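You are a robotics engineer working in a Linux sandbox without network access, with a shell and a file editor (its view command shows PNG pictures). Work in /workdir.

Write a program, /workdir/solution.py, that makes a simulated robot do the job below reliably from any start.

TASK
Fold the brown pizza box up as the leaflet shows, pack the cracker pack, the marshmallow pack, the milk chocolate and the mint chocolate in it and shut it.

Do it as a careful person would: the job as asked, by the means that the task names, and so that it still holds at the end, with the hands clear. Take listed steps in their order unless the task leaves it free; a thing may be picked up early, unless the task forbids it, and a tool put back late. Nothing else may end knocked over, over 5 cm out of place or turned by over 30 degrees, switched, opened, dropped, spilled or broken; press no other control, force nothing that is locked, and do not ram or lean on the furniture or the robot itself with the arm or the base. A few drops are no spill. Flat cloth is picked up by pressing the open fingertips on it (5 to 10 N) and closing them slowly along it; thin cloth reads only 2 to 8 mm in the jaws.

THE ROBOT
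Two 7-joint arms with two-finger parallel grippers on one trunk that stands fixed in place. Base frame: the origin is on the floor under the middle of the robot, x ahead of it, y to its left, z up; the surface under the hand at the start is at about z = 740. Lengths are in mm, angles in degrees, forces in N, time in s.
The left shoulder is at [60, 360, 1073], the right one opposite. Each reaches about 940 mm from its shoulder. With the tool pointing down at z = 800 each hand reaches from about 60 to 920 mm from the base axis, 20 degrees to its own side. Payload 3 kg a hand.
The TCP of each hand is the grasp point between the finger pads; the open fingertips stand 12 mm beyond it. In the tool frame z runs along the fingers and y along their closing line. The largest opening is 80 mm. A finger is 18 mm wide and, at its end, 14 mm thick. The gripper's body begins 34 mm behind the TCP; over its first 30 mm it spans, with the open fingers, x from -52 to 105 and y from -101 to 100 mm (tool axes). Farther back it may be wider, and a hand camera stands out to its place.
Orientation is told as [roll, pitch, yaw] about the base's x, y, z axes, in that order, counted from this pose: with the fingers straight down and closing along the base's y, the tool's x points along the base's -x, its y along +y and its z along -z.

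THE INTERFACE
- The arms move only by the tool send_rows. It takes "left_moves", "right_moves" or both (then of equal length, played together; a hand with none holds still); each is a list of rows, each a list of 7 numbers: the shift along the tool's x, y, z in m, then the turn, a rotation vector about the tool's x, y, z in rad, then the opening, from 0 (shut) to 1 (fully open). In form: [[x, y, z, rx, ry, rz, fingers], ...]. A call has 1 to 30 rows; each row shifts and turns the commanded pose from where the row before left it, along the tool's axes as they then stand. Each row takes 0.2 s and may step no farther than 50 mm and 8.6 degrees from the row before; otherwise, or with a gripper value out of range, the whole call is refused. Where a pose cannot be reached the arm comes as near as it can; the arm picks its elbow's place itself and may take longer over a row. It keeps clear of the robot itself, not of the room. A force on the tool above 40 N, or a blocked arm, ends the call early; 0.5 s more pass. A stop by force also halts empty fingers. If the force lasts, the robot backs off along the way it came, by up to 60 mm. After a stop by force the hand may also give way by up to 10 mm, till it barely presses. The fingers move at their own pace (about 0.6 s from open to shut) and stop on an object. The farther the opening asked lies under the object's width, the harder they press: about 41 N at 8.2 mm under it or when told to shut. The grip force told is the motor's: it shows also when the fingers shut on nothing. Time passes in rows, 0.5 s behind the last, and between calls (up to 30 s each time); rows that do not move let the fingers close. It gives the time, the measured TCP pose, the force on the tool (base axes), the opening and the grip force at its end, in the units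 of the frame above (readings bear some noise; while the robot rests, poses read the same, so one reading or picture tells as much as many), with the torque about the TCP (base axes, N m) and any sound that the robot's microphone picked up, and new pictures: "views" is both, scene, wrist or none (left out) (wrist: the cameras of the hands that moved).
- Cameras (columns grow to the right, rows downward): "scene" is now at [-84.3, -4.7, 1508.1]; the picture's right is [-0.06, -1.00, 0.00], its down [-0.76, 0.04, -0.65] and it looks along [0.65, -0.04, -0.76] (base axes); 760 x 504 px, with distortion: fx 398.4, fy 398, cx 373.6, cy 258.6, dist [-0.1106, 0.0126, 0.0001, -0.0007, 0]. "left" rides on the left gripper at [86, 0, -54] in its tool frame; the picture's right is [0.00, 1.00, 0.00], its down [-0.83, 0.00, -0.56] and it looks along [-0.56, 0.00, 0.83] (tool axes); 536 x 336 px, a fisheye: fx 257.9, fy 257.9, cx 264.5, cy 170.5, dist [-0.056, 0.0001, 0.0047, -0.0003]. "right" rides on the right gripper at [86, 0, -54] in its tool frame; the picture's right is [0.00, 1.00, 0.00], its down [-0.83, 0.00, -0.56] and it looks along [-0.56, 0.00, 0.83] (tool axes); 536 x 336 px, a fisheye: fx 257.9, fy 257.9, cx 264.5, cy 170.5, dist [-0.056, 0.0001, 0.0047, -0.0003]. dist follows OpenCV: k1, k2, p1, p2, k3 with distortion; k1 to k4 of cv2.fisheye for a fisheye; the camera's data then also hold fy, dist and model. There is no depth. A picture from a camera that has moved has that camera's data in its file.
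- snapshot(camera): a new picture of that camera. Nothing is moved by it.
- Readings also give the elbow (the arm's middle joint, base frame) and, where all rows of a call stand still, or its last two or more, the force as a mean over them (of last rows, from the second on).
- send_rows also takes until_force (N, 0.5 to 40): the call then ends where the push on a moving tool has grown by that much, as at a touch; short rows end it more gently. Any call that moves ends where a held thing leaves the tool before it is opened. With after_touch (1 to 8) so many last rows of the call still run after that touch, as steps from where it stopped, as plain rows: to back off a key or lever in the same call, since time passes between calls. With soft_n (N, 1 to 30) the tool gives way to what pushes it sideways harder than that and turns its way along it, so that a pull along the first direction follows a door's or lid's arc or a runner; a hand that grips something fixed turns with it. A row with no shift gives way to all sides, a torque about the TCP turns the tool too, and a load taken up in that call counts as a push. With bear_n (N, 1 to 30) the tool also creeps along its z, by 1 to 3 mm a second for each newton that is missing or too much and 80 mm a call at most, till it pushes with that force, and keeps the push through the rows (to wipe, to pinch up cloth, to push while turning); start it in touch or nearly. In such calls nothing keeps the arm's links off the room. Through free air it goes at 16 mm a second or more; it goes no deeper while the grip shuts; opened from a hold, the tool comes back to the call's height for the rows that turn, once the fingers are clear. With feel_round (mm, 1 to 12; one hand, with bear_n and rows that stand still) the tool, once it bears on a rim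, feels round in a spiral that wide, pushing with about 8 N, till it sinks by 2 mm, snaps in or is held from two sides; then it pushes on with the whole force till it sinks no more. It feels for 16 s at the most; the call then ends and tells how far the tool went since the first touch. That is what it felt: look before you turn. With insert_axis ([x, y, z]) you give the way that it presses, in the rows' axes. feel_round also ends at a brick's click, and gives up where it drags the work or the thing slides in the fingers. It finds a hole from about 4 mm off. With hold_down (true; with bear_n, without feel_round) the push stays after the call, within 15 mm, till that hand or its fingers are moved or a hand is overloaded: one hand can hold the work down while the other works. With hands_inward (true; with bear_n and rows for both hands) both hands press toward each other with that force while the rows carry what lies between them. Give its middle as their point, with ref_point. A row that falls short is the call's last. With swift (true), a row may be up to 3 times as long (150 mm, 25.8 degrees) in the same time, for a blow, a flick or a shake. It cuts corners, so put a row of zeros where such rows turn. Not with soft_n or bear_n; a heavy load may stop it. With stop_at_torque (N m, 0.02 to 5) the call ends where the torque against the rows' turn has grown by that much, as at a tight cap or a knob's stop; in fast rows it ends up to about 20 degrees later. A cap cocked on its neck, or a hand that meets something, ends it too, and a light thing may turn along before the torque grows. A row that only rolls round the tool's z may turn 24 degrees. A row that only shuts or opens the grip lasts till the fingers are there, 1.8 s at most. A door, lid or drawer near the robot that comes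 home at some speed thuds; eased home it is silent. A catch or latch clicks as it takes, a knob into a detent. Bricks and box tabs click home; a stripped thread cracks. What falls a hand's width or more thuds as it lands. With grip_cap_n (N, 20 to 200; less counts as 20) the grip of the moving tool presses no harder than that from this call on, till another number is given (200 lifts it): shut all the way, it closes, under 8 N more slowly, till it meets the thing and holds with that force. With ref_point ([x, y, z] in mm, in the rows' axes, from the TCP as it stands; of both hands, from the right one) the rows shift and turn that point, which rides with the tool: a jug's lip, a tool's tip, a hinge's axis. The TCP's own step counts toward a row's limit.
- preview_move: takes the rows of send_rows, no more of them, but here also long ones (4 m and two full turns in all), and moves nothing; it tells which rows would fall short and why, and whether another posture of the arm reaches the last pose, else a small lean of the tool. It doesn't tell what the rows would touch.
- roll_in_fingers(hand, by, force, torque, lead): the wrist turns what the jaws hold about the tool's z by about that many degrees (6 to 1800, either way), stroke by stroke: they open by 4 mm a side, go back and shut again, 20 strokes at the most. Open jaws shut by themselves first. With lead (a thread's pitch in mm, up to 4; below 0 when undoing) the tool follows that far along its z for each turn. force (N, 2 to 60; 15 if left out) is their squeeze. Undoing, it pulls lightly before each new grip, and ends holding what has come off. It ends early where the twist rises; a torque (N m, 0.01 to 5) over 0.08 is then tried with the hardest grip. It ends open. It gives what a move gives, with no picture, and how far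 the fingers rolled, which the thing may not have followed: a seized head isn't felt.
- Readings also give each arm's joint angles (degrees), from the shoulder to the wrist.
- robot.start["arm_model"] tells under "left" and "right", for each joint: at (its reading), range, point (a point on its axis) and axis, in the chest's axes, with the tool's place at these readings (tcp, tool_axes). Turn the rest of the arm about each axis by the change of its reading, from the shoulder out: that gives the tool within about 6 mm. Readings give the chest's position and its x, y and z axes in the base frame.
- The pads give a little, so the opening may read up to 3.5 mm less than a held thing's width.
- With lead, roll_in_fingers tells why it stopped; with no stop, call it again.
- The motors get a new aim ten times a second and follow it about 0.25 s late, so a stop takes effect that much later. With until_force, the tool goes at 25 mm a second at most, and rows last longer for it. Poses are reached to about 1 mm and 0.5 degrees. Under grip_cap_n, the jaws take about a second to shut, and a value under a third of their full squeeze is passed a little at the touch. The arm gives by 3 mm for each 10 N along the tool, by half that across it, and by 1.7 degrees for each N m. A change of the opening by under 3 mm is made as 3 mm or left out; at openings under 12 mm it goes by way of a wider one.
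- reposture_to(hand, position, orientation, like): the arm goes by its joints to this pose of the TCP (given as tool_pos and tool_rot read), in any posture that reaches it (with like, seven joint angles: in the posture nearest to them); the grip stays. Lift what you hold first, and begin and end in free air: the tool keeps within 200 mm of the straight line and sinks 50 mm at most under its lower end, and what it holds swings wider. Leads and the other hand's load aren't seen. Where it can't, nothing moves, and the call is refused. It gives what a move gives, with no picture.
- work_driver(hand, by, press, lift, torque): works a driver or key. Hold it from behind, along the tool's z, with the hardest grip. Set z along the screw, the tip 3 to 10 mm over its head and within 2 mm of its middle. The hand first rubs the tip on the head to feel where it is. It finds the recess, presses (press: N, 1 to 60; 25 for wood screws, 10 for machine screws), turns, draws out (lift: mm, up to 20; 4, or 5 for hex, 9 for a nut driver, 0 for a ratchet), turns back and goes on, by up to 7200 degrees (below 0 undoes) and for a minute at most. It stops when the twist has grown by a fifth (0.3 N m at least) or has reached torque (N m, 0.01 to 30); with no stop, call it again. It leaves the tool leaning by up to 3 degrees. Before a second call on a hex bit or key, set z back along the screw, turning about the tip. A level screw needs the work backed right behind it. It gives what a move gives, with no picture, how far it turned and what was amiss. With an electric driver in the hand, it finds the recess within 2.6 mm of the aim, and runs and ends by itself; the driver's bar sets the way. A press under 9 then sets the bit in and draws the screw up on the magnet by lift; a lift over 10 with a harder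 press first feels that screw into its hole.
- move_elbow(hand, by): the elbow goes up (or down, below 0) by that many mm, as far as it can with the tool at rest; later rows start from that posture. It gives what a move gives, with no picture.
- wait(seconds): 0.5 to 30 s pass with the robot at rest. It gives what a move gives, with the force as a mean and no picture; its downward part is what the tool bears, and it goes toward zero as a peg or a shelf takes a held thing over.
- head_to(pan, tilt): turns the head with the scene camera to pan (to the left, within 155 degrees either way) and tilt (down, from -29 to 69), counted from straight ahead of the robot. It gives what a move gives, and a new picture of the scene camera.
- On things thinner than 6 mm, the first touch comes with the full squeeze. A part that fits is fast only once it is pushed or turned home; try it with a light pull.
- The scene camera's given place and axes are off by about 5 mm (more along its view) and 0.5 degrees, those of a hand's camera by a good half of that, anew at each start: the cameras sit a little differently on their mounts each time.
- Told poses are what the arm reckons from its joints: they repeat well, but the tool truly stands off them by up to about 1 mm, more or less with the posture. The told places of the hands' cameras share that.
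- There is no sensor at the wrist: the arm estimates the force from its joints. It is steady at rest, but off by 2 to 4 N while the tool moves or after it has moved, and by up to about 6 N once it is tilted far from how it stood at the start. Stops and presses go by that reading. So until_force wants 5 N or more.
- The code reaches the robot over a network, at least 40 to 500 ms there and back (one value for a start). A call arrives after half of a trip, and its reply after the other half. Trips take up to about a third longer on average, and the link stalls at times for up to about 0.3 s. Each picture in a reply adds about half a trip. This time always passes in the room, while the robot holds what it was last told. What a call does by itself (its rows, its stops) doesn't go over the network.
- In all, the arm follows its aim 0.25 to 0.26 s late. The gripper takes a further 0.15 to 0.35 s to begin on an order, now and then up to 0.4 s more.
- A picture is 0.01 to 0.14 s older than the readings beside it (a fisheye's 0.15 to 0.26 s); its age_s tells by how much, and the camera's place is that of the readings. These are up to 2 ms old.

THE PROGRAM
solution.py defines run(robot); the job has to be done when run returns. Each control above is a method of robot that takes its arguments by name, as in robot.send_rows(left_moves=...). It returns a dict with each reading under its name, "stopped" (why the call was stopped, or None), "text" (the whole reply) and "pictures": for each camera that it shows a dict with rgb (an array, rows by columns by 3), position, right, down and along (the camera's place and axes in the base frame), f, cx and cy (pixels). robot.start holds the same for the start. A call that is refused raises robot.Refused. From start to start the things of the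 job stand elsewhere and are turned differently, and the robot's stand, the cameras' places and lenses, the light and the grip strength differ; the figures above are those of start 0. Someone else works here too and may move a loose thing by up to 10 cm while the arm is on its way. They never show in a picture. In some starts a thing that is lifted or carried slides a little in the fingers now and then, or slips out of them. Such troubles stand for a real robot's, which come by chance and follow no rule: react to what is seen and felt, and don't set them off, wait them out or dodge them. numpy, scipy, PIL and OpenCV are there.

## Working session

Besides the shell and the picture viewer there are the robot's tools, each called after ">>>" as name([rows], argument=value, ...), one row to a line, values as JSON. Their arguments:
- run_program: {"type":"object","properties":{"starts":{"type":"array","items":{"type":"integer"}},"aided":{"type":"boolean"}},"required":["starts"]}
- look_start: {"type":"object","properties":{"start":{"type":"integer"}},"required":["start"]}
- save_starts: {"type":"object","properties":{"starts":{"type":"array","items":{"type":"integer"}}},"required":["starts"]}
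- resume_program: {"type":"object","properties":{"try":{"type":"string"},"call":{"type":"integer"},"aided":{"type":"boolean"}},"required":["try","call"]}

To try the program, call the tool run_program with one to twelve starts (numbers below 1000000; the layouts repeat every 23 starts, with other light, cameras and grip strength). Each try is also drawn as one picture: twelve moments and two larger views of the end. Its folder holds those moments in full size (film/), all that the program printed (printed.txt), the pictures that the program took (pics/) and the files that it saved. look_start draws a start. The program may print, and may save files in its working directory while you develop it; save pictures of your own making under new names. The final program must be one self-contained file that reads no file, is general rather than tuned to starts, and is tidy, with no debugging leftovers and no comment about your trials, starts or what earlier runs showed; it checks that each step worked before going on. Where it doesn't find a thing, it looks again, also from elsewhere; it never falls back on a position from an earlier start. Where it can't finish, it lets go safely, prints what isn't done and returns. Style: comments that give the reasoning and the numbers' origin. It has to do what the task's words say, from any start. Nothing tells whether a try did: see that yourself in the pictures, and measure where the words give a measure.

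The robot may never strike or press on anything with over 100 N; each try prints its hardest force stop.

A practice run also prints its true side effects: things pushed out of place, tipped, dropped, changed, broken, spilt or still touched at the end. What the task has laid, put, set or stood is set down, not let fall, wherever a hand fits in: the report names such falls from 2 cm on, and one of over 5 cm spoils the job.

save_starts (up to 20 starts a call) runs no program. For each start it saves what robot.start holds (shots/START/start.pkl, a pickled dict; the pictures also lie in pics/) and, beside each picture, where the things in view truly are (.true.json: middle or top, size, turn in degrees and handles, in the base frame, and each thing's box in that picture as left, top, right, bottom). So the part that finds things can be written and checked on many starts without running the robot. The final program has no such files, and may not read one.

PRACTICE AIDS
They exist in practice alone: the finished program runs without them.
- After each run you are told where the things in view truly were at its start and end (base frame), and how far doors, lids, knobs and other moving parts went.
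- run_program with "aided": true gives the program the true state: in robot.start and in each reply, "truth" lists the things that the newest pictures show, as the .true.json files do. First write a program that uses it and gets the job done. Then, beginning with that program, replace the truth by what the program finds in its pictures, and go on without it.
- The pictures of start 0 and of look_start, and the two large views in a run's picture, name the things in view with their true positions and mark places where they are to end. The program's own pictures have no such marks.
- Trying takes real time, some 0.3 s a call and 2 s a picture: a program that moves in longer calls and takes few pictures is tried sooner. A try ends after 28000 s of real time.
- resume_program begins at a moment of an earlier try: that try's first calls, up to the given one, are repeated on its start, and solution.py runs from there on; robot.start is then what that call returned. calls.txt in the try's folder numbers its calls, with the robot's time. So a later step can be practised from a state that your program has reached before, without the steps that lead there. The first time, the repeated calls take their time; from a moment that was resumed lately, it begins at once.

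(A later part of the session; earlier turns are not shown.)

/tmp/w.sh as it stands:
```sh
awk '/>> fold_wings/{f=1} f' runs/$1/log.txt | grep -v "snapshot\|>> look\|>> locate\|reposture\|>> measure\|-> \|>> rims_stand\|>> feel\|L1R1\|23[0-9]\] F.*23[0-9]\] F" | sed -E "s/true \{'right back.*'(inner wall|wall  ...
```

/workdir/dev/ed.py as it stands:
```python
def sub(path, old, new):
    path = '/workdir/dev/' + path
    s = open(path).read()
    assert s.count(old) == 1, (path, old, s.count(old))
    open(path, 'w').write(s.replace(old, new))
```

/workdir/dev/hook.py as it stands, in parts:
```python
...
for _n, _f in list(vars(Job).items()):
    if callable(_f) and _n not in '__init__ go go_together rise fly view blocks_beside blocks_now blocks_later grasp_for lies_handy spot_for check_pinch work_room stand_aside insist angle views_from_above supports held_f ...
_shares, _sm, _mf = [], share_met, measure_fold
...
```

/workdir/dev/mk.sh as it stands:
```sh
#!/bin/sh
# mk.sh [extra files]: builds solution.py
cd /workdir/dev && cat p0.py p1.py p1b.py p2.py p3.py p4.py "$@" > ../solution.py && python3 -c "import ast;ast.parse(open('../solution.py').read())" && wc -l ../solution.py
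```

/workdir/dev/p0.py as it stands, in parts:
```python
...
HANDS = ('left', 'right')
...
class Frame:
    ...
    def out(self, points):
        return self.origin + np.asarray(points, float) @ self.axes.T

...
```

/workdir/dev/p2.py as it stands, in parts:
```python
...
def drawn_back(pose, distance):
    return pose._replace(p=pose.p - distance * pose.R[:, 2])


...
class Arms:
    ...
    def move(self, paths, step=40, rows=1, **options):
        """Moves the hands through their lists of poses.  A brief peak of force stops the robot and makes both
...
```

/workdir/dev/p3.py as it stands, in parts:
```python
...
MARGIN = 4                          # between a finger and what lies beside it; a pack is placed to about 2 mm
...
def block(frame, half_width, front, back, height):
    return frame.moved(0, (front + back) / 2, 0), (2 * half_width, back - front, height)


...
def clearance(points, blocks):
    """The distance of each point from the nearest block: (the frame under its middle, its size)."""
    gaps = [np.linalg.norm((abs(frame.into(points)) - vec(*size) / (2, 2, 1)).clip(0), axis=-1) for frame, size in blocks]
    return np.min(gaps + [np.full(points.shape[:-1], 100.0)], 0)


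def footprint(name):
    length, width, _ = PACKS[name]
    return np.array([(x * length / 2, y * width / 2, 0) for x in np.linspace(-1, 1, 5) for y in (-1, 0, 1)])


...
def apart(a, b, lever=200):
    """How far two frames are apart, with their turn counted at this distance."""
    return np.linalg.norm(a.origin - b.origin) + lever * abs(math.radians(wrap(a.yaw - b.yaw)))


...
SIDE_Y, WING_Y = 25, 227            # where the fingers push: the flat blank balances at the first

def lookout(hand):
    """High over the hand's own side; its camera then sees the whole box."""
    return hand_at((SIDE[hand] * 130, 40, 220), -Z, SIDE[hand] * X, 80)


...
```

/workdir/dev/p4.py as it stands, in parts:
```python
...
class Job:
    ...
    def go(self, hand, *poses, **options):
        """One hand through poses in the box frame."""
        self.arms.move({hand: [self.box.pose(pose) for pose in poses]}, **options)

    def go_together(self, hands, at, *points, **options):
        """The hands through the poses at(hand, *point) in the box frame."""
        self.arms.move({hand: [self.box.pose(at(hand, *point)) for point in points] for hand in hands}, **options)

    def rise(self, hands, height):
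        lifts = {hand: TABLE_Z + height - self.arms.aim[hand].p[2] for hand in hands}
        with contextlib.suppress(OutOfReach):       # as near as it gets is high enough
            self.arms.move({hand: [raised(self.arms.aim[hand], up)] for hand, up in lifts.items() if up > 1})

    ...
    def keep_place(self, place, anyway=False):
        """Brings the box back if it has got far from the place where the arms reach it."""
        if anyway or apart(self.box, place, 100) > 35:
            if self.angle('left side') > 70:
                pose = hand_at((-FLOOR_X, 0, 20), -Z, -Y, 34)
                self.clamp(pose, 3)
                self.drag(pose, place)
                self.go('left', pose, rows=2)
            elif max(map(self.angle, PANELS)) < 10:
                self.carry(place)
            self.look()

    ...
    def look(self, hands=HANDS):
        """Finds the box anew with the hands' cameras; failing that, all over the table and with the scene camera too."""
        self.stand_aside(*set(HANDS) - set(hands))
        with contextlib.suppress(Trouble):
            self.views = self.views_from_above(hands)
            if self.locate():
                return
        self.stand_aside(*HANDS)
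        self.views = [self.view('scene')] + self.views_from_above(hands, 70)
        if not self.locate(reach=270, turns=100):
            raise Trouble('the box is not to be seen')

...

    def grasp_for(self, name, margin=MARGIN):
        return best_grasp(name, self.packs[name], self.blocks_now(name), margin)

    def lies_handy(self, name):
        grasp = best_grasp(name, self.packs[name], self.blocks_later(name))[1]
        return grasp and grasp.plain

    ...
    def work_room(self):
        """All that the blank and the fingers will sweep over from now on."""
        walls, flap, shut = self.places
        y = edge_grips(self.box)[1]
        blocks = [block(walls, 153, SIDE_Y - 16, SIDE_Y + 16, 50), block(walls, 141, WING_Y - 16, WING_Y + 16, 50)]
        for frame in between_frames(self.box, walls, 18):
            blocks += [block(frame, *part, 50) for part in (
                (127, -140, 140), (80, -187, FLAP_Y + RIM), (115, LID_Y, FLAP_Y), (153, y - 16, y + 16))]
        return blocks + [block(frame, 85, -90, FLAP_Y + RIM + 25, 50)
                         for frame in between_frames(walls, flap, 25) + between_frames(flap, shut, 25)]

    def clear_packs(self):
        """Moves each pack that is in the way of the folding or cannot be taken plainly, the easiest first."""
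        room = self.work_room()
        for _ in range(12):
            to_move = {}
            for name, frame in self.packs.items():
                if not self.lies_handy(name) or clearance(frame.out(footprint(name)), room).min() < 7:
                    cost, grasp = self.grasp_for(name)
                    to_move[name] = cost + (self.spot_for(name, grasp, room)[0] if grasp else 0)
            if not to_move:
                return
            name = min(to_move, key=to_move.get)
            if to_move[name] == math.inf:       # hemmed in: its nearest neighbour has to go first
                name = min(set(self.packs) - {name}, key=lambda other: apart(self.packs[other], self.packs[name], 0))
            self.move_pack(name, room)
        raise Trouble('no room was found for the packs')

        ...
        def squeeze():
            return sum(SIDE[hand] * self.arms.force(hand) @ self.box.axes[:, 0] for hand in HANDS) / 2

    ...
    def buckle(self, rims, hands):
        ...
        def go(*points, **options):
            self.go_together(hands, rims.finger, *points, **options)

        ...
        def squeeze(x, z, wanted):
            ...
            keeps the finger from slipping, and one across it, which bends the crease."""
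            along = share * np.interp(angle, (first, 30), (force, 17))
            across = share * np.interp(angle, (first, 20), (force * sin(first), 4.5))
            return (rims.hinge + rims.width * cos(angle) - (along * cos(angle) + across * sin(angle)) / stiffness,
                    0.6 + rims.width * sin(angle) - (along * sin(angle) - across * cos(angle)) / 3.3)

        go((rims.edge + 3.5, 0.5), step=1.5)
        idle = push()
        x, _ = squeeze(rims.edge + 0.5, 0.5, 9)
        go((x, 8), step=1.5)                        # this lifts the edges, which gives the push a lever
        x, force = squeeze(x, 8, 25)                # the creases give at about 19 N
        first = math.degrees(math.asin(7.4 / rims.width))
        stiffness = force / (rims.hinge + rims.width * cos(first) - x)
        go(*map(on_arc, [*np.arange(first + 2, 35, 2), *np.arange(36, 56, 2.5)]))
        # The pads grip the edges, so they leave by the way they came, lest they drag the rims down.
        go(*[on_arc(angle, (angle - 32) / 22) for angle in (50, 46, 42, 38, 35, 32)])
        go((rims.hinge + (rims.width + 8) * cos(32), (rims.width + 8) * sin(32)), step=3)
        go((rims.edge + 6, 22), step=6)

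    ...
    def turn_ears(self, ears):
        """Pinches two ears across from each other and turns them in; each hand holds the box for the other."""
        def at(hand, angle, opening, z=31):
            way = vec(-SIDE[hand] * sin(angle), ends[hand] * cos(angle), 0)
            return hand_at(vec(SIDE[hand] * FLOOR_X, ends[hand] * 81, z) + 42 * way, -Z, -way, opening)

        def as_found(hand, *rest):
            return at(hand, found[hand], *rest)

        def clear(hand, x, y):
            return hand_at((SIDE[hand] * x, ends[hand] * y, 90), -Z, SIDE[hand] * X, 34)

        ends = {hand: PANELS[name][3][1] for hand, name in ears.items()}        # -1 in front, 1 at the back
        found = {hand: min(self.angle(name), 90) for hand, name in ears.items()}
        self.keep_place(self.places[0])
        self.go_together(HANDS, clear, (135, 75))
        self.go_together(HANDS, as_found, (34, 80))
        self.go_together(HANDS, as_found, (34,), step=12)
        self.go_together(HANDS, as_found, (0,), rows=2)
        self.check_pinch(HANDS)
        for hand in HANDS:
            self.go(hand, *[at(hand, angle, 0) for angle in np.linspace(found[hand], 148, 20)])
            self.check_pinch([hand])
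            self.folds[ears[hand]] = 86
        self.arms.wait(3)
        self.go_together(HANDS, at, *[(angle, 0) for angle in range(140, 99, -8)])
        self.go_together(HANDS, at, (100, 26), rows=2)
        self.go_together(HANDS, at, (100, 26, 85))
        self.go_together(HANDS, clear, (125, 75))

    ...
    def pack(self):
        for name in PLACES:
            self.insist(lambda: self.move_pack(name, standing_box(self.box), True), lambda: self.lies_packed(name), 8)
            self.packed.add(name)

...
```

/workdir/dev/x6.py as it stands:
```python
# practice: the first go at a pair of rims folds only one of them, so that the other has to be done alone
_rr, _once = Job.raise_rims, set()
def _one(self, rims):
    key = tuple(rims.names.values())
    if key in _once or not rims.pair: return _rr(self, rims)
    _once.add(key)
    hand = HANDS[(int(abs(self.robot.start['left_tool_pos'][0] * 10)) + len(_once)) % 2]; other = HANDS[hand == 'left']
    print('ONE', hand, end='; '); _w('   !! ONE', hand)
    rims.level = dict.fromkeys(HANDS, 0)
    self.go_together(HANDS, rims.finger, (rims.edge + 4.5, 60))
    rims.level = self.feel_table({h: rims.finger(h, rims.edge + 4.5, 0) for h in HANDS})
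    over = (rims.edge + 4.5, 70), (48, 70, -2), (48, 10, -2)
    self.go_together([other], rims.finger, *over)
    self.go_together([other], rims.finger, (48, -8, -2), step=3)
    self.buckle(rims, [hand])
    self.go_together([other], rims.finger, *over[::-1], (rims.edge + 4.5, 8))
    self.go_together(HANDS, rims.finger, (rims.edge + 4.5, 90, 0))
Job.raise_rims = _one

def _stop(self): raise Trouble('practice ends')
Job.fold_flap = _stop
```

```bash
cd /workdir; /tmp/w.sh 065_start105 | sed -n 4,112p; grep -B12 -A3 "would meet the other arm" runs/065_start108/log.txt | head -40 | cut -c1-250
```

```text
   !! ONE right
211 t427 L7R7 | [-127, 227, 74] F[0, 1, 1] | [127, 226, 73] F[-1, 1, 1] 
212 t429 L3R3 | [-128, 228, 18] F[0, 1, 1] | [128, 227, 17] F[-1, -1, 0] 
213 t432 L8R8 | [-128, 228, 13] F[1, 1, 4] | [127, 227, 13] F[1, -1, 2] 
214 t433 L6 | [-57, 227, 22] F[0, 1, 1] | [127, 226, 13] F[0, -1, 5] 
215 t435 L6 | [-57, 228, 15] F[-5, -5, 23] | [127, 226, 13] F[0, 0, 3] 
      >> buckle
216 t436 R2 | [-57, 228, 15] F[-6, -5, 23] | [126, 227, 14] F[-2, 1, 0] 
217 t439 R10 | [-57, 229, 15] F[-6, -5, 23] | [123, 227, 14] F[10, -1, 1] 
218 t441 R5 | [-57, 229, 15] F[-6, -5, 24] | [123, 227, 20] F[8, 0, -1] 
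219 t444 R11 | [-59, 230, 15] F[-10, -4, 23] | [120, 228, 21] F[19, 1, 1] 
220 t445 R3 | [-60, 230, 15] F[-12, -3, 23] | [118, 229, 21] F[21, 0, 1] 
221 t446 R2 | [-61, 231, 15] F[-13, -3, 24] | [118, 229, 22] F[22, 2, 0] 
222 t451 R20 | [-60, 231, 15] F[-10, -1, 22] | [97, 226, 44] F[1, 0, 0] 
223 t453 R6 | [-59, 231, 15] F[-9, -1, 22] | [116, 226, 36] F[-3, -1, 1] 
224 t454 R3 | [-59, 231, 15] F[-9, -1, 22] | [123, 226, 41] F[0, 0, 0] 
225 t455 R2 | [-59, 231, 15] F[-9, -1, 22] | [129, 227, 36] F[-2, 0, 1] 
226 t457 L7 | [-128, 228, 20] F[-2, 0, 1] | [128, 227, 37] F[1, 1, 0] 
227 t459 L3R3 | [-128, 228, 102] F[0, 0, 0] | [128, 226, 103] F[0, 0, 0] 
233 t463 ['fold_wings'] box [452, -35, -89] err [-1.1, -0.8, -0.2] share [0.74] true {'left front ear': 90} 
      measured left wing 0 q 0.61
      measured right wing 12 q 0.77
      >> keep_place
      >> raise_rims
234 t469 L7R7 | [-126, 227, 72] F[-1, 1, -1] | [128, 227, 72] F[-2, 1, 1] 
235 t471 L3R3 | [-126, 227, 17] F[-1, 0, 0] | [127, 227, 17] F[1, -1, 2] 
236 t473 L7R7 | [-126, 227, 13] F[-1, 0, 3] | [127, 227, 13] F[1, 0, 3] 
237 t474 L3R3 | [-122, 227, 12] F[-1, 0, 0] | [124, 227, 13] F[0, 0, 1] 
        >> push_over right
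239 t482 R30 | [-124, 227, 13] F[-5, 1, -1] | [68, 228, 34] F[6, -1, 1] 
240 t484 R7 | [-124, 227, 13] F[-4, 0, -1] | [58, 227, 23] F[4, 2, 2] 
241 t488 wait  | [-124, 227, 13] F[-4, 0, -1] | [58, 227, 23] F[4, 2, 2] 
242 t490 R9 | [-122, 227, 13] F[-1, 0, 0] | [84, 227, 42] F[-1, 0, 0] 
243 t492 R7 | [-123, 227, 13] F[-3, 0, 0] | [86, 227, 15] F[3, 1, 4] 
244 t494 L8R8 | [-128, 227, 25] F[1, 1, -2] | [129, 227, 24] F[-2, 0, 1] 
245 t496 L2R2 | [-127, 227, 102] F[-1, 2, -1] | [129, 228, 102] F[0, 1, 0] 
251 t500 ['fold_wings'] box [451, -34, -89] err [-1.5, -0.5, -0.8] share [0.77] true {'left front ear': 90} 
      measured left wing 0 q 0.72
      measured right wing 87 q 0.56
      >> keep_place
      >> raise_rims
252 t506 L7R7 | [-128, 227, 73] F[1, 0, 0] | [127, 227, 74] F[0, 0, 0] 
253 t507 L3R3 | [-128, 227, 17] F[-1, -1, 2] | [127, 227, 18] F[0, 0, 1] 
254 t510 L8R8 | [-128, 227, 13] F[0, 0, 1] | [127, 227, 13] F[0, 0, 2] 
255 t511 R6 | [-128, 227, 13] F[0, -1, 4] | [57, 227, 22] F[-1, 0, 2] 
256 t513 R6 | [-128, 227, 13] F[0, 1, 2] | [57, 227, 15] F[4, -9, 24] 
        >> buckle
257 t515 L2 | [-127, 227, 14] F[-1, 0, 1] | [57, 227, 15] F[4, -8, 24] 
258 t518 L10 | [-122, 228, 14] F[-11, -2, 2] | [57, 228, 15] F[4, -7, 24] 
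259 t520 L5 | [-122, 228, 20] F[-6, 1, -2] | [57, 228, 15] F[4, -7, 24] 
260 t523 L14 | [-118, 230, 20] F[-22, 0, 1] | [61, 230, 15] F[10, -4, 23] 
261 t524 L3 | [-117, 230, 20] F[-24, -1, 1] | [61, 230, 15] F[11, -4, 24] 
262 t529 L20 | [-96, 227, 44] F[-2, 0, -1] | [60, 230, 15] F[8, -1, 22] 
263 t531 L6 | [-117, 227, 36] F[0, 0, 1] | [60, 230, 15] F[9, -1, 22] 
264 t532 L3 | [-124, 227, 40] F[1, 0, 0] | [60, 230, 15] F[8, -1, 22] 
265 t533 L2 | [-129, 227, 36] F[1, 0, 2] | [60, 230, 15] F[8, -1, 22] 
266 t535 R7 | [-129, 228, 36] F[0, 0, 0] | [127, 227, 33] F[-2, 0, 1] 
267 t538 R11 | [-129, 228, 36] F[1, 0, 0] | [86, 227, 15] F[1, 1, -1] 
268 t540 L6 | [-122, 227, 16] F[-3, 1, 0] | [86, 227, 15] F[2, 0, -1] 
269 t542 L3 | [-121, 229, 22] F[-4, 0, -2] | [87, 227, 15] F[4, 0, 0] 
        >> push_over left
270 t548 L30 | [-60, 228, 28] F[0, 0, 1] | [86, 227, 15] F[-1, -1, 0] 
271 t550 L3 | [-57, 228, 24] F[0, 1, 0] | [86, 227, 15] F[-1, -1, 0] 
272 t553 wait  | [-57, 228, 24] F[0, 1, 1] | [86, 227, 15] F[-1, -1, 0] 
273 t556 L9 | [-84, 228, 43] F[1, 1, -2] | [86, 227, 15] F[-1, 0, 0] 
274 t558 L7 | [-86, 228, 17] F[-1, 1, 6] | [86, 227, 15] F[-1, 0, 0] 
      MOVED brown pizza box [453, -38, 745] [459, -32, 742] since 274 tilt 0
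275 t560 L8R8 | [-129, 228, 25] F[0, 1, 0] | [129, 227, 24] F[1, 1, -2] 
276 t562 L2R2 | [-129, 227, 103] F[0, 0, 1] | [129, 227, 102] F[0, -1, 0] 
282 t567 ['fold_wings'] box [459, -33, -84] err [-0.8, -0.1, 0.0] share [0.66, 0.19] true {'left front ear': 90} 
      measured left wing 12 q 0.63
      measured right wing 87 q 0.58
      >> keep_place
      >> raise_rims
283 t573 L7R7 | [-125, 227, 74] F[-1, 2, 0] | [127, 226, 72] F[1, -1, 3] 
284 t575 L3R3 | [-124, 227, 28] F[1, 0, 2] | [127, 226, 24] F[0, 0, 2] stopped in row 3 (left hand): the force on the tool passed its limit at 40 
285 t578 L12R12 | [-126, 228, 28] F[-3, -4, 25] | [127, 226, 18] F[0, 2, 2] 
286 t581 L23R23 | [-125, 229, 28] F[0, -1, 5] | [128, 226, 16] F[1, 0, 1] stopped in row 11 (left hand): the force on the tool passed its limit at 40
287 t583 L18R18 | [-123, 231, 28] F[-1, 0, 7] | [127, 227, 14] F[1, 0, 3] stopped in row 10 (left hand): the force on the tool passed its limit at 40
288 t586 L14R14 | [-123, 233, 28] F[0, 0, 5] | [127, 227, 14] F[-1, -1, 1] stopped in row 9 (left hand): the force on the tool passed its limit at 41 
   !! feel_table Trouble('stopped in row 9 (left hand): the force on the tool passed its limit at 41 N (the readings are from after the stop); the commanded pose is no
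   !! raise_rims Trouble('stopped in row 9 (left hand): the force on the tool passed its limit at 41 N (the readings are from after the stop); the commanded pose is no
      >> let_go
289 t587 L3R3 | [-123, 233, 28] F[0, -1, 6] | [127, 227, 14] F[0, -1, 1] 
290 t589 L5R5 | [-119, 231, 76] F[0, 0, -2] | [122, 227, 63] F[0, 0, 0] 
291 t591 L2R2 | [-119, 231, 120] F[1, 1, -1] | [122, 227, 120] F[-1, 0, 1] 
296 t595 ['fold_wings'] box [460, -33, -84] err [-0.7, -0.5, -0.0] share [0.81, 0.8] true {'left front ear': 90} 
      measured left wing 12 q 0.75
      measured right wing 87 q 0.6
      >> keep_place
      >> raise_rims
297 t601 L7R7 | [-127, 226, 71] F[1, 0, 0] | [128, 226, 72] F[-1, -1, 0] 
298 t603 L3R3 | [-126, 227, 28] F[-5, -6, 27] | [128, 226, 17] F[-2, -1, 1] 
299 t605 L23R23 | [-125, 229, 28] F[0, 1, 3] o9.9 | [128, 227, 15] F[0, 0, 0] stopped in row 9 (left hand): the force on the tool passed its limit at 40 
300 t608 L20R20 | [-123, 230, 28] F[0, -1, 6] | [127, 227, 16] F[-2, 0, 0] stopped in row 11 (left hand): the force on the tool passed its limit at 42
301 t610 L15R15 | [-122, 232, 28] F[-1, 0, 6] | [126, 227, 15] F[0, 1, 1] stopped in row 9 (left hand): the force on the tool passed its limit at 41 
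   !! feel_table Trouble('stopped in row 9 (left hand): the force on the tool passed its limit at 41 N (the readings are from after the stop); the commanded pose is no
   !! raise_rims Trouble('stopped in row 9 (left hand): the force on the tool passed its limit at 41 N (the readings are from after the stop); the commanded pose is no
      >> let_go
302 t611 L3R3 | [-122, 232, 28] F[-1, 0, 7] | [126, 227, 15] F[1, 1, 1] 
303 t613 L5R5 | [-118, 230, 76] F[1, 0, 0] | [121, 227, 64] F[0, 0, 0] 
304 t614 L2R2 | [-117, 230, 121] F[-2, 0, 1] | [121, 228, 120] F[0, 0, 0] 
309 t620 ['fold_wings'] box [459, -33, -84] err [-0.7, -0.1, 0.0] share [0.79] true {'left front ear': 90} 
      measured left wing 9 q 0.7
      measured right wing 87 q 0.56
   !! fold_pair Trouble('it did not work in 5 goes')
   !! fold_wings Trouble('it did not work in 5 goes')
  >> let_go
  >> fold_ears
    >> turn_ears
      >> keep_place
178 t328 L5R5 | [-136, -74, 102] F[-1, 1, 1] o34.3 | [134, 75, 102] F[1, 0, 0] o33.5 
179 t331 L12R12 | [-80, -122, 92] F[-1, 0, 2] o34.3 | [79, 123, 92] F[0, 0, 0] o33.5 
180 t333 L5R5 | [-80, -122, 43] F[0, 0, 1] o34.3 | [79, 123, 43] F[1, 0, 1] o33.5 
181 t334 L2R2 | [-80, -122, 43] F[0, 1, 1] o2.4 | [79, 123, 43] F[1, 0, 1] o2.4 
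182 t339 L20 | [-58, -45, 43] F[-2, -2, 2] o2.4 | [80, 124, 43] F[3, 2, 1] o2.4 
183 t344 R20 | [-58, -45, 43] F[-1, -1, 1] o2.4 | [57, 45, 43] F[0, 2, 0] o2.4 
184 t347 wait  | [-58, -45, 43] F[-1, -1, 1] o2.4 | [57, 45, 43] F[0, 2, 0] o2.4 
185 t349 L6R6 | [-39, -72, 43] F[-2, -1, 1] o2.4 | [38, 74, 43] F[1, 1, 1] o2.4 
186 t351 L2R2 | [-39, -72, 43] F[-1, 0, 1] o26.5 | [38, 74, 43] F[1, 0, 1] o26.5 
187 t352 L2R2 | [-39, -73, 79] F[0, 1, 1] o26.5 | [38, 73, 97] F[0, 0, 1] o26.5  arm can: row 2 (row 2: the arm would meet the other arm; short by 18.0 mm and 0.0 degrees)
188 t352 L1R1 | [-38, -74, 87] F[0, -1, 1] o26.5 | [38, 73, 97] F[-1, 0, 1] o26.5  arm can: row 1 (row 1: the arm would meet the other arm; short by 10.0 mm and 0.0 degrees)
   !! turn_ears OutOfReach('a pose is out of reach')
    >> let_go
189 t354 L3R3 | [-38, -74, 87] F[0, -1, 1] o79.9 | [38, 73, 97] F[0, 0, 1] o79.9 
```

```bash
cd /workdir/dev; python3 - <<'E'
from ed import sub
sub('p4.py','''        x, _ = squeeze(rims.edge + 0.5, 0.5, 9)
        go((x, 8), step=1.5)                        # this lifts the edges, which gives the push a lever
''','''        # Lifting the edges gives the push a lever.  It takes more friction where the other hand holds the blank down.
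        x, _ = squeeze(rims.edge + 0.5, 0.5, 18 if rims.pair and not both else 9)
        go((x, 8), step=1.5)
''')
sub('p4.py','''        self.go_together(HANDS, at, (100, 26, 85))
''','''        self.go_together(HANDS, at, (100, 26, 58))
''')
sub('p4.py','''        """Brings the box back if it has got far from the place where the arms reach it."""
        if anyway or apart(self.box, place, 100) > 35:
''','''        """Brings the box back if it has got far from the place where the arms reach it, or too near to a loose pack."""
        crowded = any(self.gap(name, finger_room(self.box)) < 3 for name in self.packs.keys() - self.packed)
        if anyway or crowded or apart(self.box, place, 100) > 35:
''')
sub('p4.py','''    def grasp_for(self, name, margin=MARGIN):''','''    def gap(self, name, blocks):
        return clearance(self.packs[name].out(footprint(name)), blocks).min()

    def grasp_for(self, name, margin=MARGIN):''')
sub('p4.py','''        blocks = [block(walls, 153, SIDE_Y - 16, SIDE_Y + 16, 50), block(walls, 141, WING_Y - 16, WING_Y + 16, 50)]
''','''        blocks = finger_room(walls)
''')
sub('p4.py','''            for name, frame in self.packs.items():
                if not self.lies_handy(name) or clearance(frame.out(footprint(name)), room).min() < 7:''','''            for name in self.packs:
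                if not self.lies_handy(name) or self.gap(name, room) < 7:''')
sub('p3.py','''def lookout(hand):''','''def finger_room(frame):
    """The blocks that hold the fingers while they push on the sides and the wings."""
    return [block(frame, 153, SIDE_Y - 16, SIDE_Y + 16, 50), block(frame, 141, WING_Y - 16, WING_Y + 16, 50)]


def lookout(hand):''')
sub('p4.py','''        with contextlib.suppress(OutOfReach):
            self.arms.move({hand: [drawn_back(pose, 50''','''        with contextlib.suppress(Trouble):
            self.arms.move({hand: [drawn_back(pose, 50''')
s=open('hook.py').read().replace("end_overhangs set_box","end_overhangs set_box gap flat_in"); open('hook.py','w').write(s)
E
cd ..; python3 dev/dryjob.py 3; dev/mk.sh hook.py x6.py
```

```text
3 t711 mar/l1>(796,254) cra/r3>(692,206) [turn_ears g15 e0 31l4] [turn_ears g15 e0 18r4] [lower_lid g73 e1 0l6] [tuck_flap g96 e269 0l6]
2022 ../solution.py
```

>>> run_program(starts=[105,107,109,108], aided=true)

```text
start 105: the program ran to its end; ended at 696 s after 344 calls; force stops 1, the hardest at 40 N; side effects: none; picture: runs/066_start105/film.png
truly, at the start (base frame, mm): brown pizza box middle [542.0, -115.0, 741.0], turned -142.0 degrees; cracker pack middle [821.0, -51.0, 751.0], turned -45.0 degrees; brown pizza box inside top [543.0, -116.0, 743.0], turned -142.0 degrees; marshmallow pack middle [721.0, 11.0, 752.0], turned -46.0 degrees; milk chocolate middle [679.0, 158.0, 748.0], turned -72.0 degrees; mint chocolate middle [565.0, 131.0, 748.0], turned -14.0 degrees; brown pizza box back wall middle [609.0, -200.0, 741.0], turned to -0.0 degrees (shut 90.0, open 0.0); brown pizza box right back ear middle [528.0, -263.0, 741.0], turned to 0.0 degrees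 (shut 90.0, open 0.0); brown pizza box lid middle [673.0, -280.0, 741.0], turned to 0.0 degrees (shut 90.0, open 0.0); brown pizza box right lid wing middle [602.0, -341.0, 741.0], turned to 0.0 degrees (shut 90.0, open 0.0); brown pizza box right side middle [461.0, -179.0, 741.0], turned to 0.0 degrees (shut 90.0, open 0.0); brown pizza box left back ear middle [690.0, -135.0, 741.0], turned to 0.0 degrees (shut 90.0, open 0.0); brown pizza box left lid wing middle [748.0, -225.0, 741.0], turned to 0.0 degrees (shut 90.0, open 0.0); brown pizza box left side middle [623.0, -51.0, 741.0], turned to 0.0 degrees (shut 90.0, open 0.0); brown pizza box lid flap middle [734.0, -358.0, 741.0], turned to 0.0 degrees (shut 90.0, open 0.0); brown pizza box front wall middle [475.0, -30.0, 741.0], turned to -0.0 degrees (shut 90.0, open 0.0)
truly, at the end (base frame, mm): brown pizza box middle [447.0, -37.0, 741.0], turned -89.0 degrees; cracker pack middle [813.0, 238.0, 751.0], turned -45.0 degrees; brown pizza box inside top [449.0, -37.0, 743.0], turned -89.0 degrees; marshmallow pack middle [789.0, 135.0, 752.0], turned -46.0 degrees; milk chocolate middle [717.0, 223.0, 748.0], turned -75.0 degrees; mint chocolate middle [555.0, 148.0, 748.0], turned 4.0 degrees; brown pizza box right side middle [449.0, -116.0, 766.0], turned to 89.1 degrees (shut 90.0, open 0.0); brown pizza box right back ear middle [532.0, -87.0, 766.0], turned to 83.7 degrees (shut 90.0, open 0.0); brown pizza box right lid wing middle [663.0, -106.0, 760.0], turned to 90.0 degrees (shut 90.0, open 0.0)
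truly, parts that move: brown pizza box back wall turns from 90 (shut) to 0 (open) degrees: -0 at the start, -0.8 to 1.3 on the way, 0 at the end; brown pizza box right back ear turns from 90 (shut) to 0 (open) degrees: 0 at the start, -8.6 to 147.8 on the way, 83.7 at the end; brown pizza box lid turns from 90 (shut) to 0 (open) degrees: 0 at the start, -0.5 to 0.2 on the way, -0 at the end; brown pizza box right lid wing turns from 90 (shut) to 0 (open) degrees: 0 at the start, 0 to 155.1 on the way, 90 at the end; brown pizza box right side turns from 90 (shut) to 0 (open) degrees: 0 at the start, 0 to 140.2 on the way, 89.1 at the end; brown pizza box left back ear turns from 90 (shut) to 0 (open) degrees: 0 at the start, -6.9 to 147.9 on the way, 86.8 at the end; brown pizza box left lid wing turns from 90 (shut) to 0 (open) degrees: 0 at the start, 0 to 157 on the way, 90.7 at the end; brown pizza box left side turns from 90 (shut) to 0 (open) degrees: 0 at the start, 0 to 139.4 on the way, 89.5 at the end
survey 13 t19; 52 ['feel_table'] stopped in row 9 (right hand): the force on the tool passed 
set_out 65 t112; ONE left; fold_sides 133 t260; fold_ears 167 t331; 199 ['roll_in'] stopped in row 4 (left hand): the held thing left the tool; 
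fold_front 212 t425; ONE right; fold_wings 340 t682; Stopped at folding the flap: practice ends.  Not done: folding the flap, packing, shutting the lid.
let_go 342 t688;

start 107: the program ran to its end; ended at 617 s after 308 calls; force stops 0; side effects: none; picture: runs/066_start107/film.png
truly, at the start (base frame, mm): brown pizza box middle [518.0, -94.0, 741.0], turned -110.0 degrees; cracker pack middle [852.0, 61.0, 751.0], turned 169.0 degrees; brown pizza box inside top [520.0, -95.0, 743.0], turned -110.0 degrees; marshmallow pack middle [705.0, 227.0, 752.0], turned -7.0 degrees; milk chocolate middle [610.0, 123.0, 748.0], turned -18.0 degrees; mint chocolate middle [694.0, 71.0, 748.0], turned 69.0 degrees; brown pizza box right back ear middle [584.0, -228.0, 741.0], turned to 0.0 degrees (shut 90.0, open 0.0); brown pizza box right lid wing middle [688.0, -255.0, 741.0], turned to 0.0 degrees (shut 90.0, open 0.0); brown pizza box back wall middle [620.0, -131.0, 741.0], turned to -0.0 degrees (shut 90.0, open 0.0); brown pizza box lid middle [717.0, -167.0, 741.0], turned to 0.0 degrees (shut 90.0, open 0.0); brown pizza box right side middle [483.0, -191.0, 741.0], turned to 0.0 degrees (shut 90.0, open 0.0); brown pizza box lid flap middle [809.0, -200.0, 741.0], turned to 0.0 degrees (shut 90.0, open 0.0); brown pizza box left front ear middle [450.0, 40.0, 741.0], turned to -0.0 degrees (shut 90.0, open 0.0); brown pizza box left lid wing middle [751.0, -80.0, 741.0], turned to 0.0 degrees (shut 90.0, open 0.0); brown pizza box left side middle [553.0, 3.0, 741.0], turned to 0.0 degrees (shut 90.0, open 0.0); brown pizza box left back ear middle [654.0, -35.0, 741.0], turned to 0.0 degrees (shut 90.0, open 0.0)
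truly, at the end (base frame, mm): brown pizza box middle [505.0, -112.0, 742.0], turned -89.0 degrees; cracker pack middle [820.0, 296.0, 751.0], turned 168.0 degrees; brown pizza box inside top [507.0, -112.0, 743.0], turned -89.0 degrees; marshmallow pack middle [705.0, 227.0, 752.0], turned -7.0 degrees; milk chocolate middle [610.0, 123.0, 748.0], turned -18.0 degrees; mint chocolate middle [707.0, 126.0, 748.0], turned 69.0 degrees; brown pizza box right side middle [506.0, -192.0, 766.0], turned to 88.7 degrees (shut 90.0, open 0.0); brown pizza box right back ear middle [589.0, -164.0, 766.0], turned to 83.4 degrees (shut 90.0, open 0.0); brown pizza box wall top middle [424.0, -113.0, 790.0], turned to 81.2 degrees (shut 90.0, open 0.0); brown pizza box inner wall middle [428.0, -113.0, 767.0], turned to 97.9 degrees (shut 90.0, open 0.0); brown pizza box front wall middle [421.0, -113.0, 766.0], turned to 89.5 degrees (shut 90.0, open 0.0); brown pizza box right lid wing middle [720.0, -183.0, 760.0], turned to 90.2 degrees (shut 90.0, open 0.0); brown pizza box back wall middle [613.0, -110.0, 742.0], turned to -0.0 degrees (shut 90.0, open 0.0)
truly, parts that move: brown pizza box right back ear turns from 90 (shut) to 0 (open) degrees: 0 at the start, -6.8 to 147.9 on the way, 83.4 at the end; brown pizza box right lid wing turns from 90 (shut) to 0 (open) degrees: 0 at the start, 0 to 156.3 on the way, 90.2 at the end; brown pizza box back wall turns from 90 (shut) to 0 (open) degrees: -0 at the start, -0.9 to 1.9 on the way, -0 at the end; brown pizza box lid turns from 90 (shut) to 0 (open) degrees: 0 at the start, -0.2 to 0.2 on the way, 0 at the end; brown pizza box right side turns from 90 (shut) to 0 (open) degrees: 0 at the start, 0 to 139.3 on the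 way, 88.7 at the end; brown pizza box lid flap turns from 90 (shut) to 0 (open) degrees: 0 at the start, 0 to 0.3 on the way, 0.3 at the end; brown pizza box left front ear turns from 90 (shut) to 0 (open) degrees: -0 at the start, -9.2 to 148.2 on the way, 89.6 at the end; brown pizza box left lid wing turns from 90 (shut) to 0 (open) degrees: 0 at the start, 0 to 153.3 on the way, 87.9 at the end
survey 13 t20; set_out 64 t108; ONE right; fold_sides 131 t255; fold_ears 165 t326; 196 ['roll_in'] stopped in row 3 (left hand): the held thing left the tool; 
fold_front 231 t456; ONE left; fold_wings 304 t605; Stopped at folding the flap: practice ends.  Not done: folding the flap, packing, shutting the lid.
let_go 306 t610;

start 109: the program ran to its end; ended at 570 s after 305 calls; force stops 0; side effects: none; picture: runs/066_start109/film.png
truly, at the start (base frame, mm): brown pizza box middle [447.0, -141.0, 741.0], turned -92.0 degrees; cracker pack middle [753.0, 65.0, 751.0], turned 23.0 degrees; brown pizza box inside top [449.0, -141.0, 743.0], turned -92.0 degrees; marshmallow pack middle [484.0, 157.0, 752.0], turned -56.0 degrees; milk chocolate middle [607.0, 44.0, 748.0], turned -151.0 degrees; mint chocolate middle [442.0, 53.0, 748.0], turned -12.0 degrees; brown pizza box right back ear middle [550.0, -248.0, 741.0], turned to 0.0 degrees (shut 90.0, open 0.0); brown pizza box right side middle [443.0, -244.0, 741.0], turned to 0.0 degrees (shut 90.0, open 0.0); brown pizza box back wall middle [555.0, -145.0, 741.0], turned to -0.0 degrees (shut 90.0, open 0.0); brown pizza box right lid wing middle [657.0, -243.0, 741.0], turned to 0.0 degrees (shut 90.0, open 0.0); brown pizza box lid middle [658.0, -150.0, 741.0], turned to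 0.0 degrees (shut 90.0, open 0.0); brown pizza box right front ear middle [333.0, -239.0, 741.0], turned to -0.0 degrees (shut 90.0, open 0.0); brown pizza box front wall middle [339.0, -136.0, 741.0], turned to -0.0 degrees (shut 90.0, open 0.0); brown pizza box left back ear middle [559.0, -42.0, 741.0], turned to 0.0 degrees (shut 90.0, open 0.0); brown pizza box left side middle [451.0, -38.0, 741.0], turned to 0.0 degrees (shut 90.0, open 0.0); brown pizza box wall top middle [312.0, -135.0, 741.0], turned to -0.0 degrees (shut 90.0, open 0.0)
truly, at the end (base frame, mm): brown pizza box middle [496.0, -85.0, 741.0], turned -92.0 degrees; cracker pack middle [749.0, 126.0, 751.0], turned 22.0 degrees; brown pizza box inside top [498.0, -85.0, 743.0], turned -92.0 degrees; marshmallow pack middle [484.0, 157.0, 752.0], turned -56.0 degrees; milk chocolate middle [605.0, 96.0, 748.0], turned -151.0 degrees; mint chocolate middle [581.0, 191.0, 748.0], turned -12.0 degrees; brown pizza box right side middle [494.0, -164.0, 766.0], turned to 89.0 degrees (shut 90.0, open 0.0); brown pizza box right back ear middle [578.0, -140.0, 766.0], turned to 83.3 degrees (shut 90.0, open 0.0); brown pizza box wall top middle [416.0, -82.0, 790.0], turned to 87.0 degrees (shut 90.0, open 0.0); brown pizza box inner wall middle [419.0, -82.0, 766.0], turned to 92.2 degrees (shut 90.0, open 0.0); brown pizza box front wall middle [412.0, -81.0, 766.0], turned to 89.4 degrees (shut 90.0, open 0.0); brown pizza box right lid wing middle [708.0, -168.0, 760.0], turned to 88.6 degrees (shut 90.0, open 0.0)
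truly, parts that move: brown pizza box right back ear turns from 90 (shut) to 0 (open) degrees: 0 at the start, -5.7 to 147.6 on the way, 83.3 at the end; brown pizza box right side turns from 90 (shut) to 0 (open) degrees: 0 at the start, 0 to 138.4 on the way, 89 at the end; brown pizza box back wall turns from 90 (shut) to 0 (open) degrees: -0 at the start, -0.9 to 3.2 on the way, -0 at the end; brown pizza box right lid wing turns from 90 (shut) to 0 (open) degrees: 0 at the start, 0 to 154.7 on the way, 88.6 at the end; brown pizza box lid turns from 90 (shut) to 0 (open) degrees: 0 at the start, 0 to 1.6 on the way, 0 at the end; brown pizza box right front ear turns from 90 (shut) to 0 (open) degrees: -0 at the start, -5.5 to 148.4 on the way, 89.6 at the end; brown pizza box front wall turns from 90 (shut) to 0 (open) degrees: -0 at the start, -0 to 91.2 on the way, 89.4 at the end; brown pizza box left back ear turns from 90 (shut) to 0 (open) degrees: 0 at the start, -9.6 to 148.1 on the way, 86.8 at the end
survey 13 t19; set_out 79 t124; ONE left; fold_sides 147 t264; fold_ears 181 t329; 213 ['roll_in'] stopped in row 4 (left hand): the held thing left the tool; 
fold_front 226 t416; ONE right; fold_wings 301 t557; Stopped at folding the flap: practice ends.  Not done: folding the flap, packing, shutting the lid.
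let_go 303 t564;

start 108: the program ran to its end; ended at 650 s after 336 calls; force stops 1, the hardest at 40 N; side effects: none; picture: runs/066_start108/film.png
truly, at the start (base frame, mm): brown pizza box middle [544.0, -37.0, 741.0], turned -138.0 degrees; cracker pack middle [735.0, 48.0, 751.0], turned -152.0 degrees; brown pizza box inside top [545.0, -39.0, 743.0], turned -138.0 degrees; marshmallow pack middle [882.0, 154.0, 752.0], turned 81.0 degrees; milk chocolate middle [528.0, 164.0, 748.0], turned 49.0 degrees; mint chocolate middle [675.0, 189.0, 748.0], turned 170.0 degrees; brown pizza box right lid wing middle [620.0, -258.0, 741.0], turned to 0.0 degrees (shut 90.0, open 0.0); brown pizza box right back ear middle [541.0, -186.0, 741.0], turned to 0.0 degrees (shut 90.0, open 0.0); brown pizza box lid middle [687.0, -193.0, 741.0], turned to 0.0 degrees (shut 90.0, open 0.0); brown pizza box back wall middle [617.0, -117.0, 741.0], turned to -0.0 degrees (shut 90.0, open 0.0); brown pizza box inner wall middle [435.0, 83.0, 741.0], turned to -0.0 degrees (shut 90.0, open 0.0); brown pizza box left front ear middle [546.0, 113.0, 741.0], turned to -0.0 degrees (shut 90.0, open 0.0); brown pizza box right side middle [468.0, -107.0, 741.0], turned to 0.0 degrees (shut 90.0, open 0.0); brown pizza box wall top middle [453.0, 63.0, 741.0], turned to -0.0 degrees (shut 90.0, open 0.0); brown pizza box lid flap middle [753.0, -266.0, 741.0], turned to 0.0 degrees (shut 90.0, open 0.0); brown pizza box left lid wing middle [758.0, -133.0, 741.0], turned to 0.0 degrees (shut 90.0, open 0.0)
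truly, at the end (base frame, mm): brown pizza box middle [514.0, -106.0, 741.0], turned -83.0 degrees; cracker pack middle [762.0, 133.0, 751.0], turned -152.0 degrees; brown pizza box inside top [516.0, -106.0, 743.0], turned -83.0 degrees; marshmallow pack middle [804.0, 253.0, 752.0], turned 82.0 degrees; milk chocolate middle [587.0, 189.0, 748.0], turned 49.0 degrees; mint chocolate middle [675.0, 189.0, 748.0], turned 170.0 degrees; brown pizza box right side middle [523.0, -185.0, 766.0], turned to 88.9 degrees (shut 90.0, open 0.0); brown pizza box wall top middle [433.0, -116.0, 790.0], turned to 83.8 degrees (shut 90.0, open 0.0); brown pizza box right back ear middle [604.0, -149.0, 766.0], turned to 83.0 degrees (shut 90.0, open 0.0); brown pizza box inner wall middle [437.0, -116.0, 767.0], turned to 95.3 degrees (shut 90.0, open 0.0); brown pizza box front wall middle [430.0, -116.0, 766.0], turned to 89.4 degrees (shut 90.0, open 0.0)
truly, parts that move: brown pizza box right lid wing turns from 90 (shut) to 0 (open) degrees: 0 at the start, 0 to 153.4 on the way, 87.8 at the end; brown pizza box right back ear turns from 90 (shut) to 0 (open) degrees: 0 at the start, -7.5 to 147.5 on the way, 83 at the end; brown pizza box lid turns from 90 (shut) to 0 (open) degrees: 0 at the start, -0.1 to 0.6 on the way, 0 at the end; brown pizza box back wall turns from 90 (shut) to 0 (open) degrees: -0 at the start, -0.9 to 1.3 on the way, -0 at the end; brown pizza box inner wall turns from 90 (shut) to 0 (open) degrees: -0 at the start, -0 to 109 on the way, 95.3 at the end; brown pizza box left front ear turns from 90 (shut) to 0 (open) degrees: -0 at the start, -8.6 to 148 on the way, 89.6 at the end; brown pizza box right side turns from 90 (shut) to 0 (open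) degrees: 0 at the start, 0 to 139.7 on the way, 88.9 at the end; brown pizza box wall top turns from 90 (shut) to 0 (open) degrees: -0 at the start, -0 to 98.3 on the way, 83.8 at the end
survey 13 t20; 67 ['feel_table'] stopped in row 8 (right hand): the force on the tool passed 
set_out 80 t134; ONE left; fold_sides 149 t278; fold_ears 183 t346; 230 ['roll_in'] stopped in row 3 (left hand): the held thing left the tool; 
fold_front 242 t460; ONE right; Letting go, since the fingers missed the edge.
fold_wings 332 t638; Stopped at folding the flap: practice ends.  Not done: folding the flap, packing, shutting the lid.
let_go 334 t644;
```

```bash
cd /workdir; for s in 105 107 108 109; do echo == $s; /tmp/w.sh 066_start$s | grep -E "measured|!!| [LR]20 |>> drag|>> push_over" | sed -E 's/ +/ /g; s/measured //; s/ q [0-9.]+//' | tr '\n' ';' | fold -w 220; echo; done; /tmp/w.sh 066_start105 | awk '/>> buckle/{n++} n==2' | head -20
```

```text
== 105
 !! ONE right;222 t450 R20 | [-59, 231, 15] F[-9, 0, 21] | [96, 226, 44] F[0, -1, 1] ; left wing 0; right wing 6; >> drag; >> push_over right; >> push_over left; left wing 0; right wing 36; >> drag; >> push_over right; l
eft wing 3; right wing 87;320 t643 L20 | [-94, 228, 44] F[0, 0, -2] | [57, 231, 15] F[10, -1, 20] ; >> push_over left; left wing 87; right wing 87;
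== 107
 !! ONE left;242 t482 L20 | [-96, 226, 44] F[0, 0, -1] | [61, 230, 15] F[7, 1, 19] ; left wing 12; right wing 3; >> push_over left; left wing 87; right wing 0;284 t566 R20 | [-58, 233, 15] F[-7, 0, 17] | [92, 227, 43] F[
-1, 0, 1] ; >> push_over right; left wing 87; right wing 87;
== 108
 !! ONE right;255 t488 R20 | [-62, 232, 14] F[-15, -2, 20] | [100, 229, 47] F[13, 0, 9] ; left wing 0; right wing 21; >> push_over right; left wing 0; right wing 84; !! buckle Trouble('the fingers missed the edge'); !! r
aise_rims Trouble('the fingers missed the edge'); left wing 0; right wing 84;312 t601 L20 | [-94, 227, 42] F[-1, 1, 1] | [61, 231, 15] F[8, 0, 21] ; >> push_over left; left wing 87; right wing 84;
== 109
 !! ONE right;241 t444 R20 | [-58, 232, 15] F[-8, 2, 18] | [88, 226, 43] F[0, 0, -1] ; left wing 0; right wing 9; >> push_over right; left wing 0; right wing 87;281 t522 L20 | [-94, 228, 44] F[-2, 1, -1] | [60, 231, 15] 
F[8, -1, 21] ; >> push_over left; left wing 84; right wing 87;
        >> buckle
248 t492 L2R2 | [-126, 226, 13] F[0, 0, 2] | [124, 228, 13] F[2, 0, 4] 
249 t494 L7R7 | [-123, 227, 13] F[-7, 0, 2] | [122, 228, 13] F[5, 0, 0] 
250 t495 L2R2 | [-123, 227, 13] F[-9, 2, 2] | [122, 229, 13] F[9, -1, 1] 
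251 t497 L5R5 | [-123, 227, 20] F[-6, 0, -2] | [122, 228, 21] F[8, 0, 0] 
252 t499 L7R7 | [-122, 228, 20] F[-14, 0, -1] | [120, 230, 21] F[16, -1, 2] 
253 t501 L4R4 | [-122, 229, 19] F[-20, 0, 0] | [120, 230, 22] F[21, -2, 4] 
254 t502 L2R2 | [-122, 230, 19] F[-23, 0, 1] | [120, 230, 22] F[23, -2, 5] 
255 t503 L2R2 | [-122, 230, 19] F[-25, 1, 1] | [120, 230, 22] F[26, -2, 6] 
      MOVED brown pizza box [449, -34, 742] [446, -54, 752] since 255 tilt 7
256 t508 L20R20 | [-101, 227, 42] F[-6, 0, 0] | [100, 228, 43] F[5, 1, 2] 
      MOVED brown pizza box [446, -54, 752] [442, -47, 742] since 256 tilt 0
257 t510 L6R6 | [-116, 227, 35] F[1, 0, 1] | [115, 228, 36] F[-1, 0, -1] 
258 t511 L3R3 | [-123, 227, 39] F[2, 0, 0] | [122, 228, 39] F[-1, 1, 0] 
259 t512 L2R2 | [-128, 227, 36] F[0, 0, 1] | [127, 228, 36] F[0, -1, 0] 
260 t514 L6R6 | [-121, 226, 17] F[-2, -1, 0] | [120, 229, 17] F[-1, -1, 1] 
261 t515 L3R3 | [-119, 226, 22] F[0, 0, -2] | [118, 228, 22] F[0, -1, -1] 
        >> push_over right
      MOVED brown pizza box [442, -47, 742] [430, -28, 745] since 261 tilt 3
      MOVED mint chocolate [565, 131, 748] [556, 146, 748] since 261 tilt 0
```

```bash
cd /workdir; cp dev/p4.py dev/p4_066.py; dev/mk.sh hook.py
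```

```text
2001 ../solution.py
```

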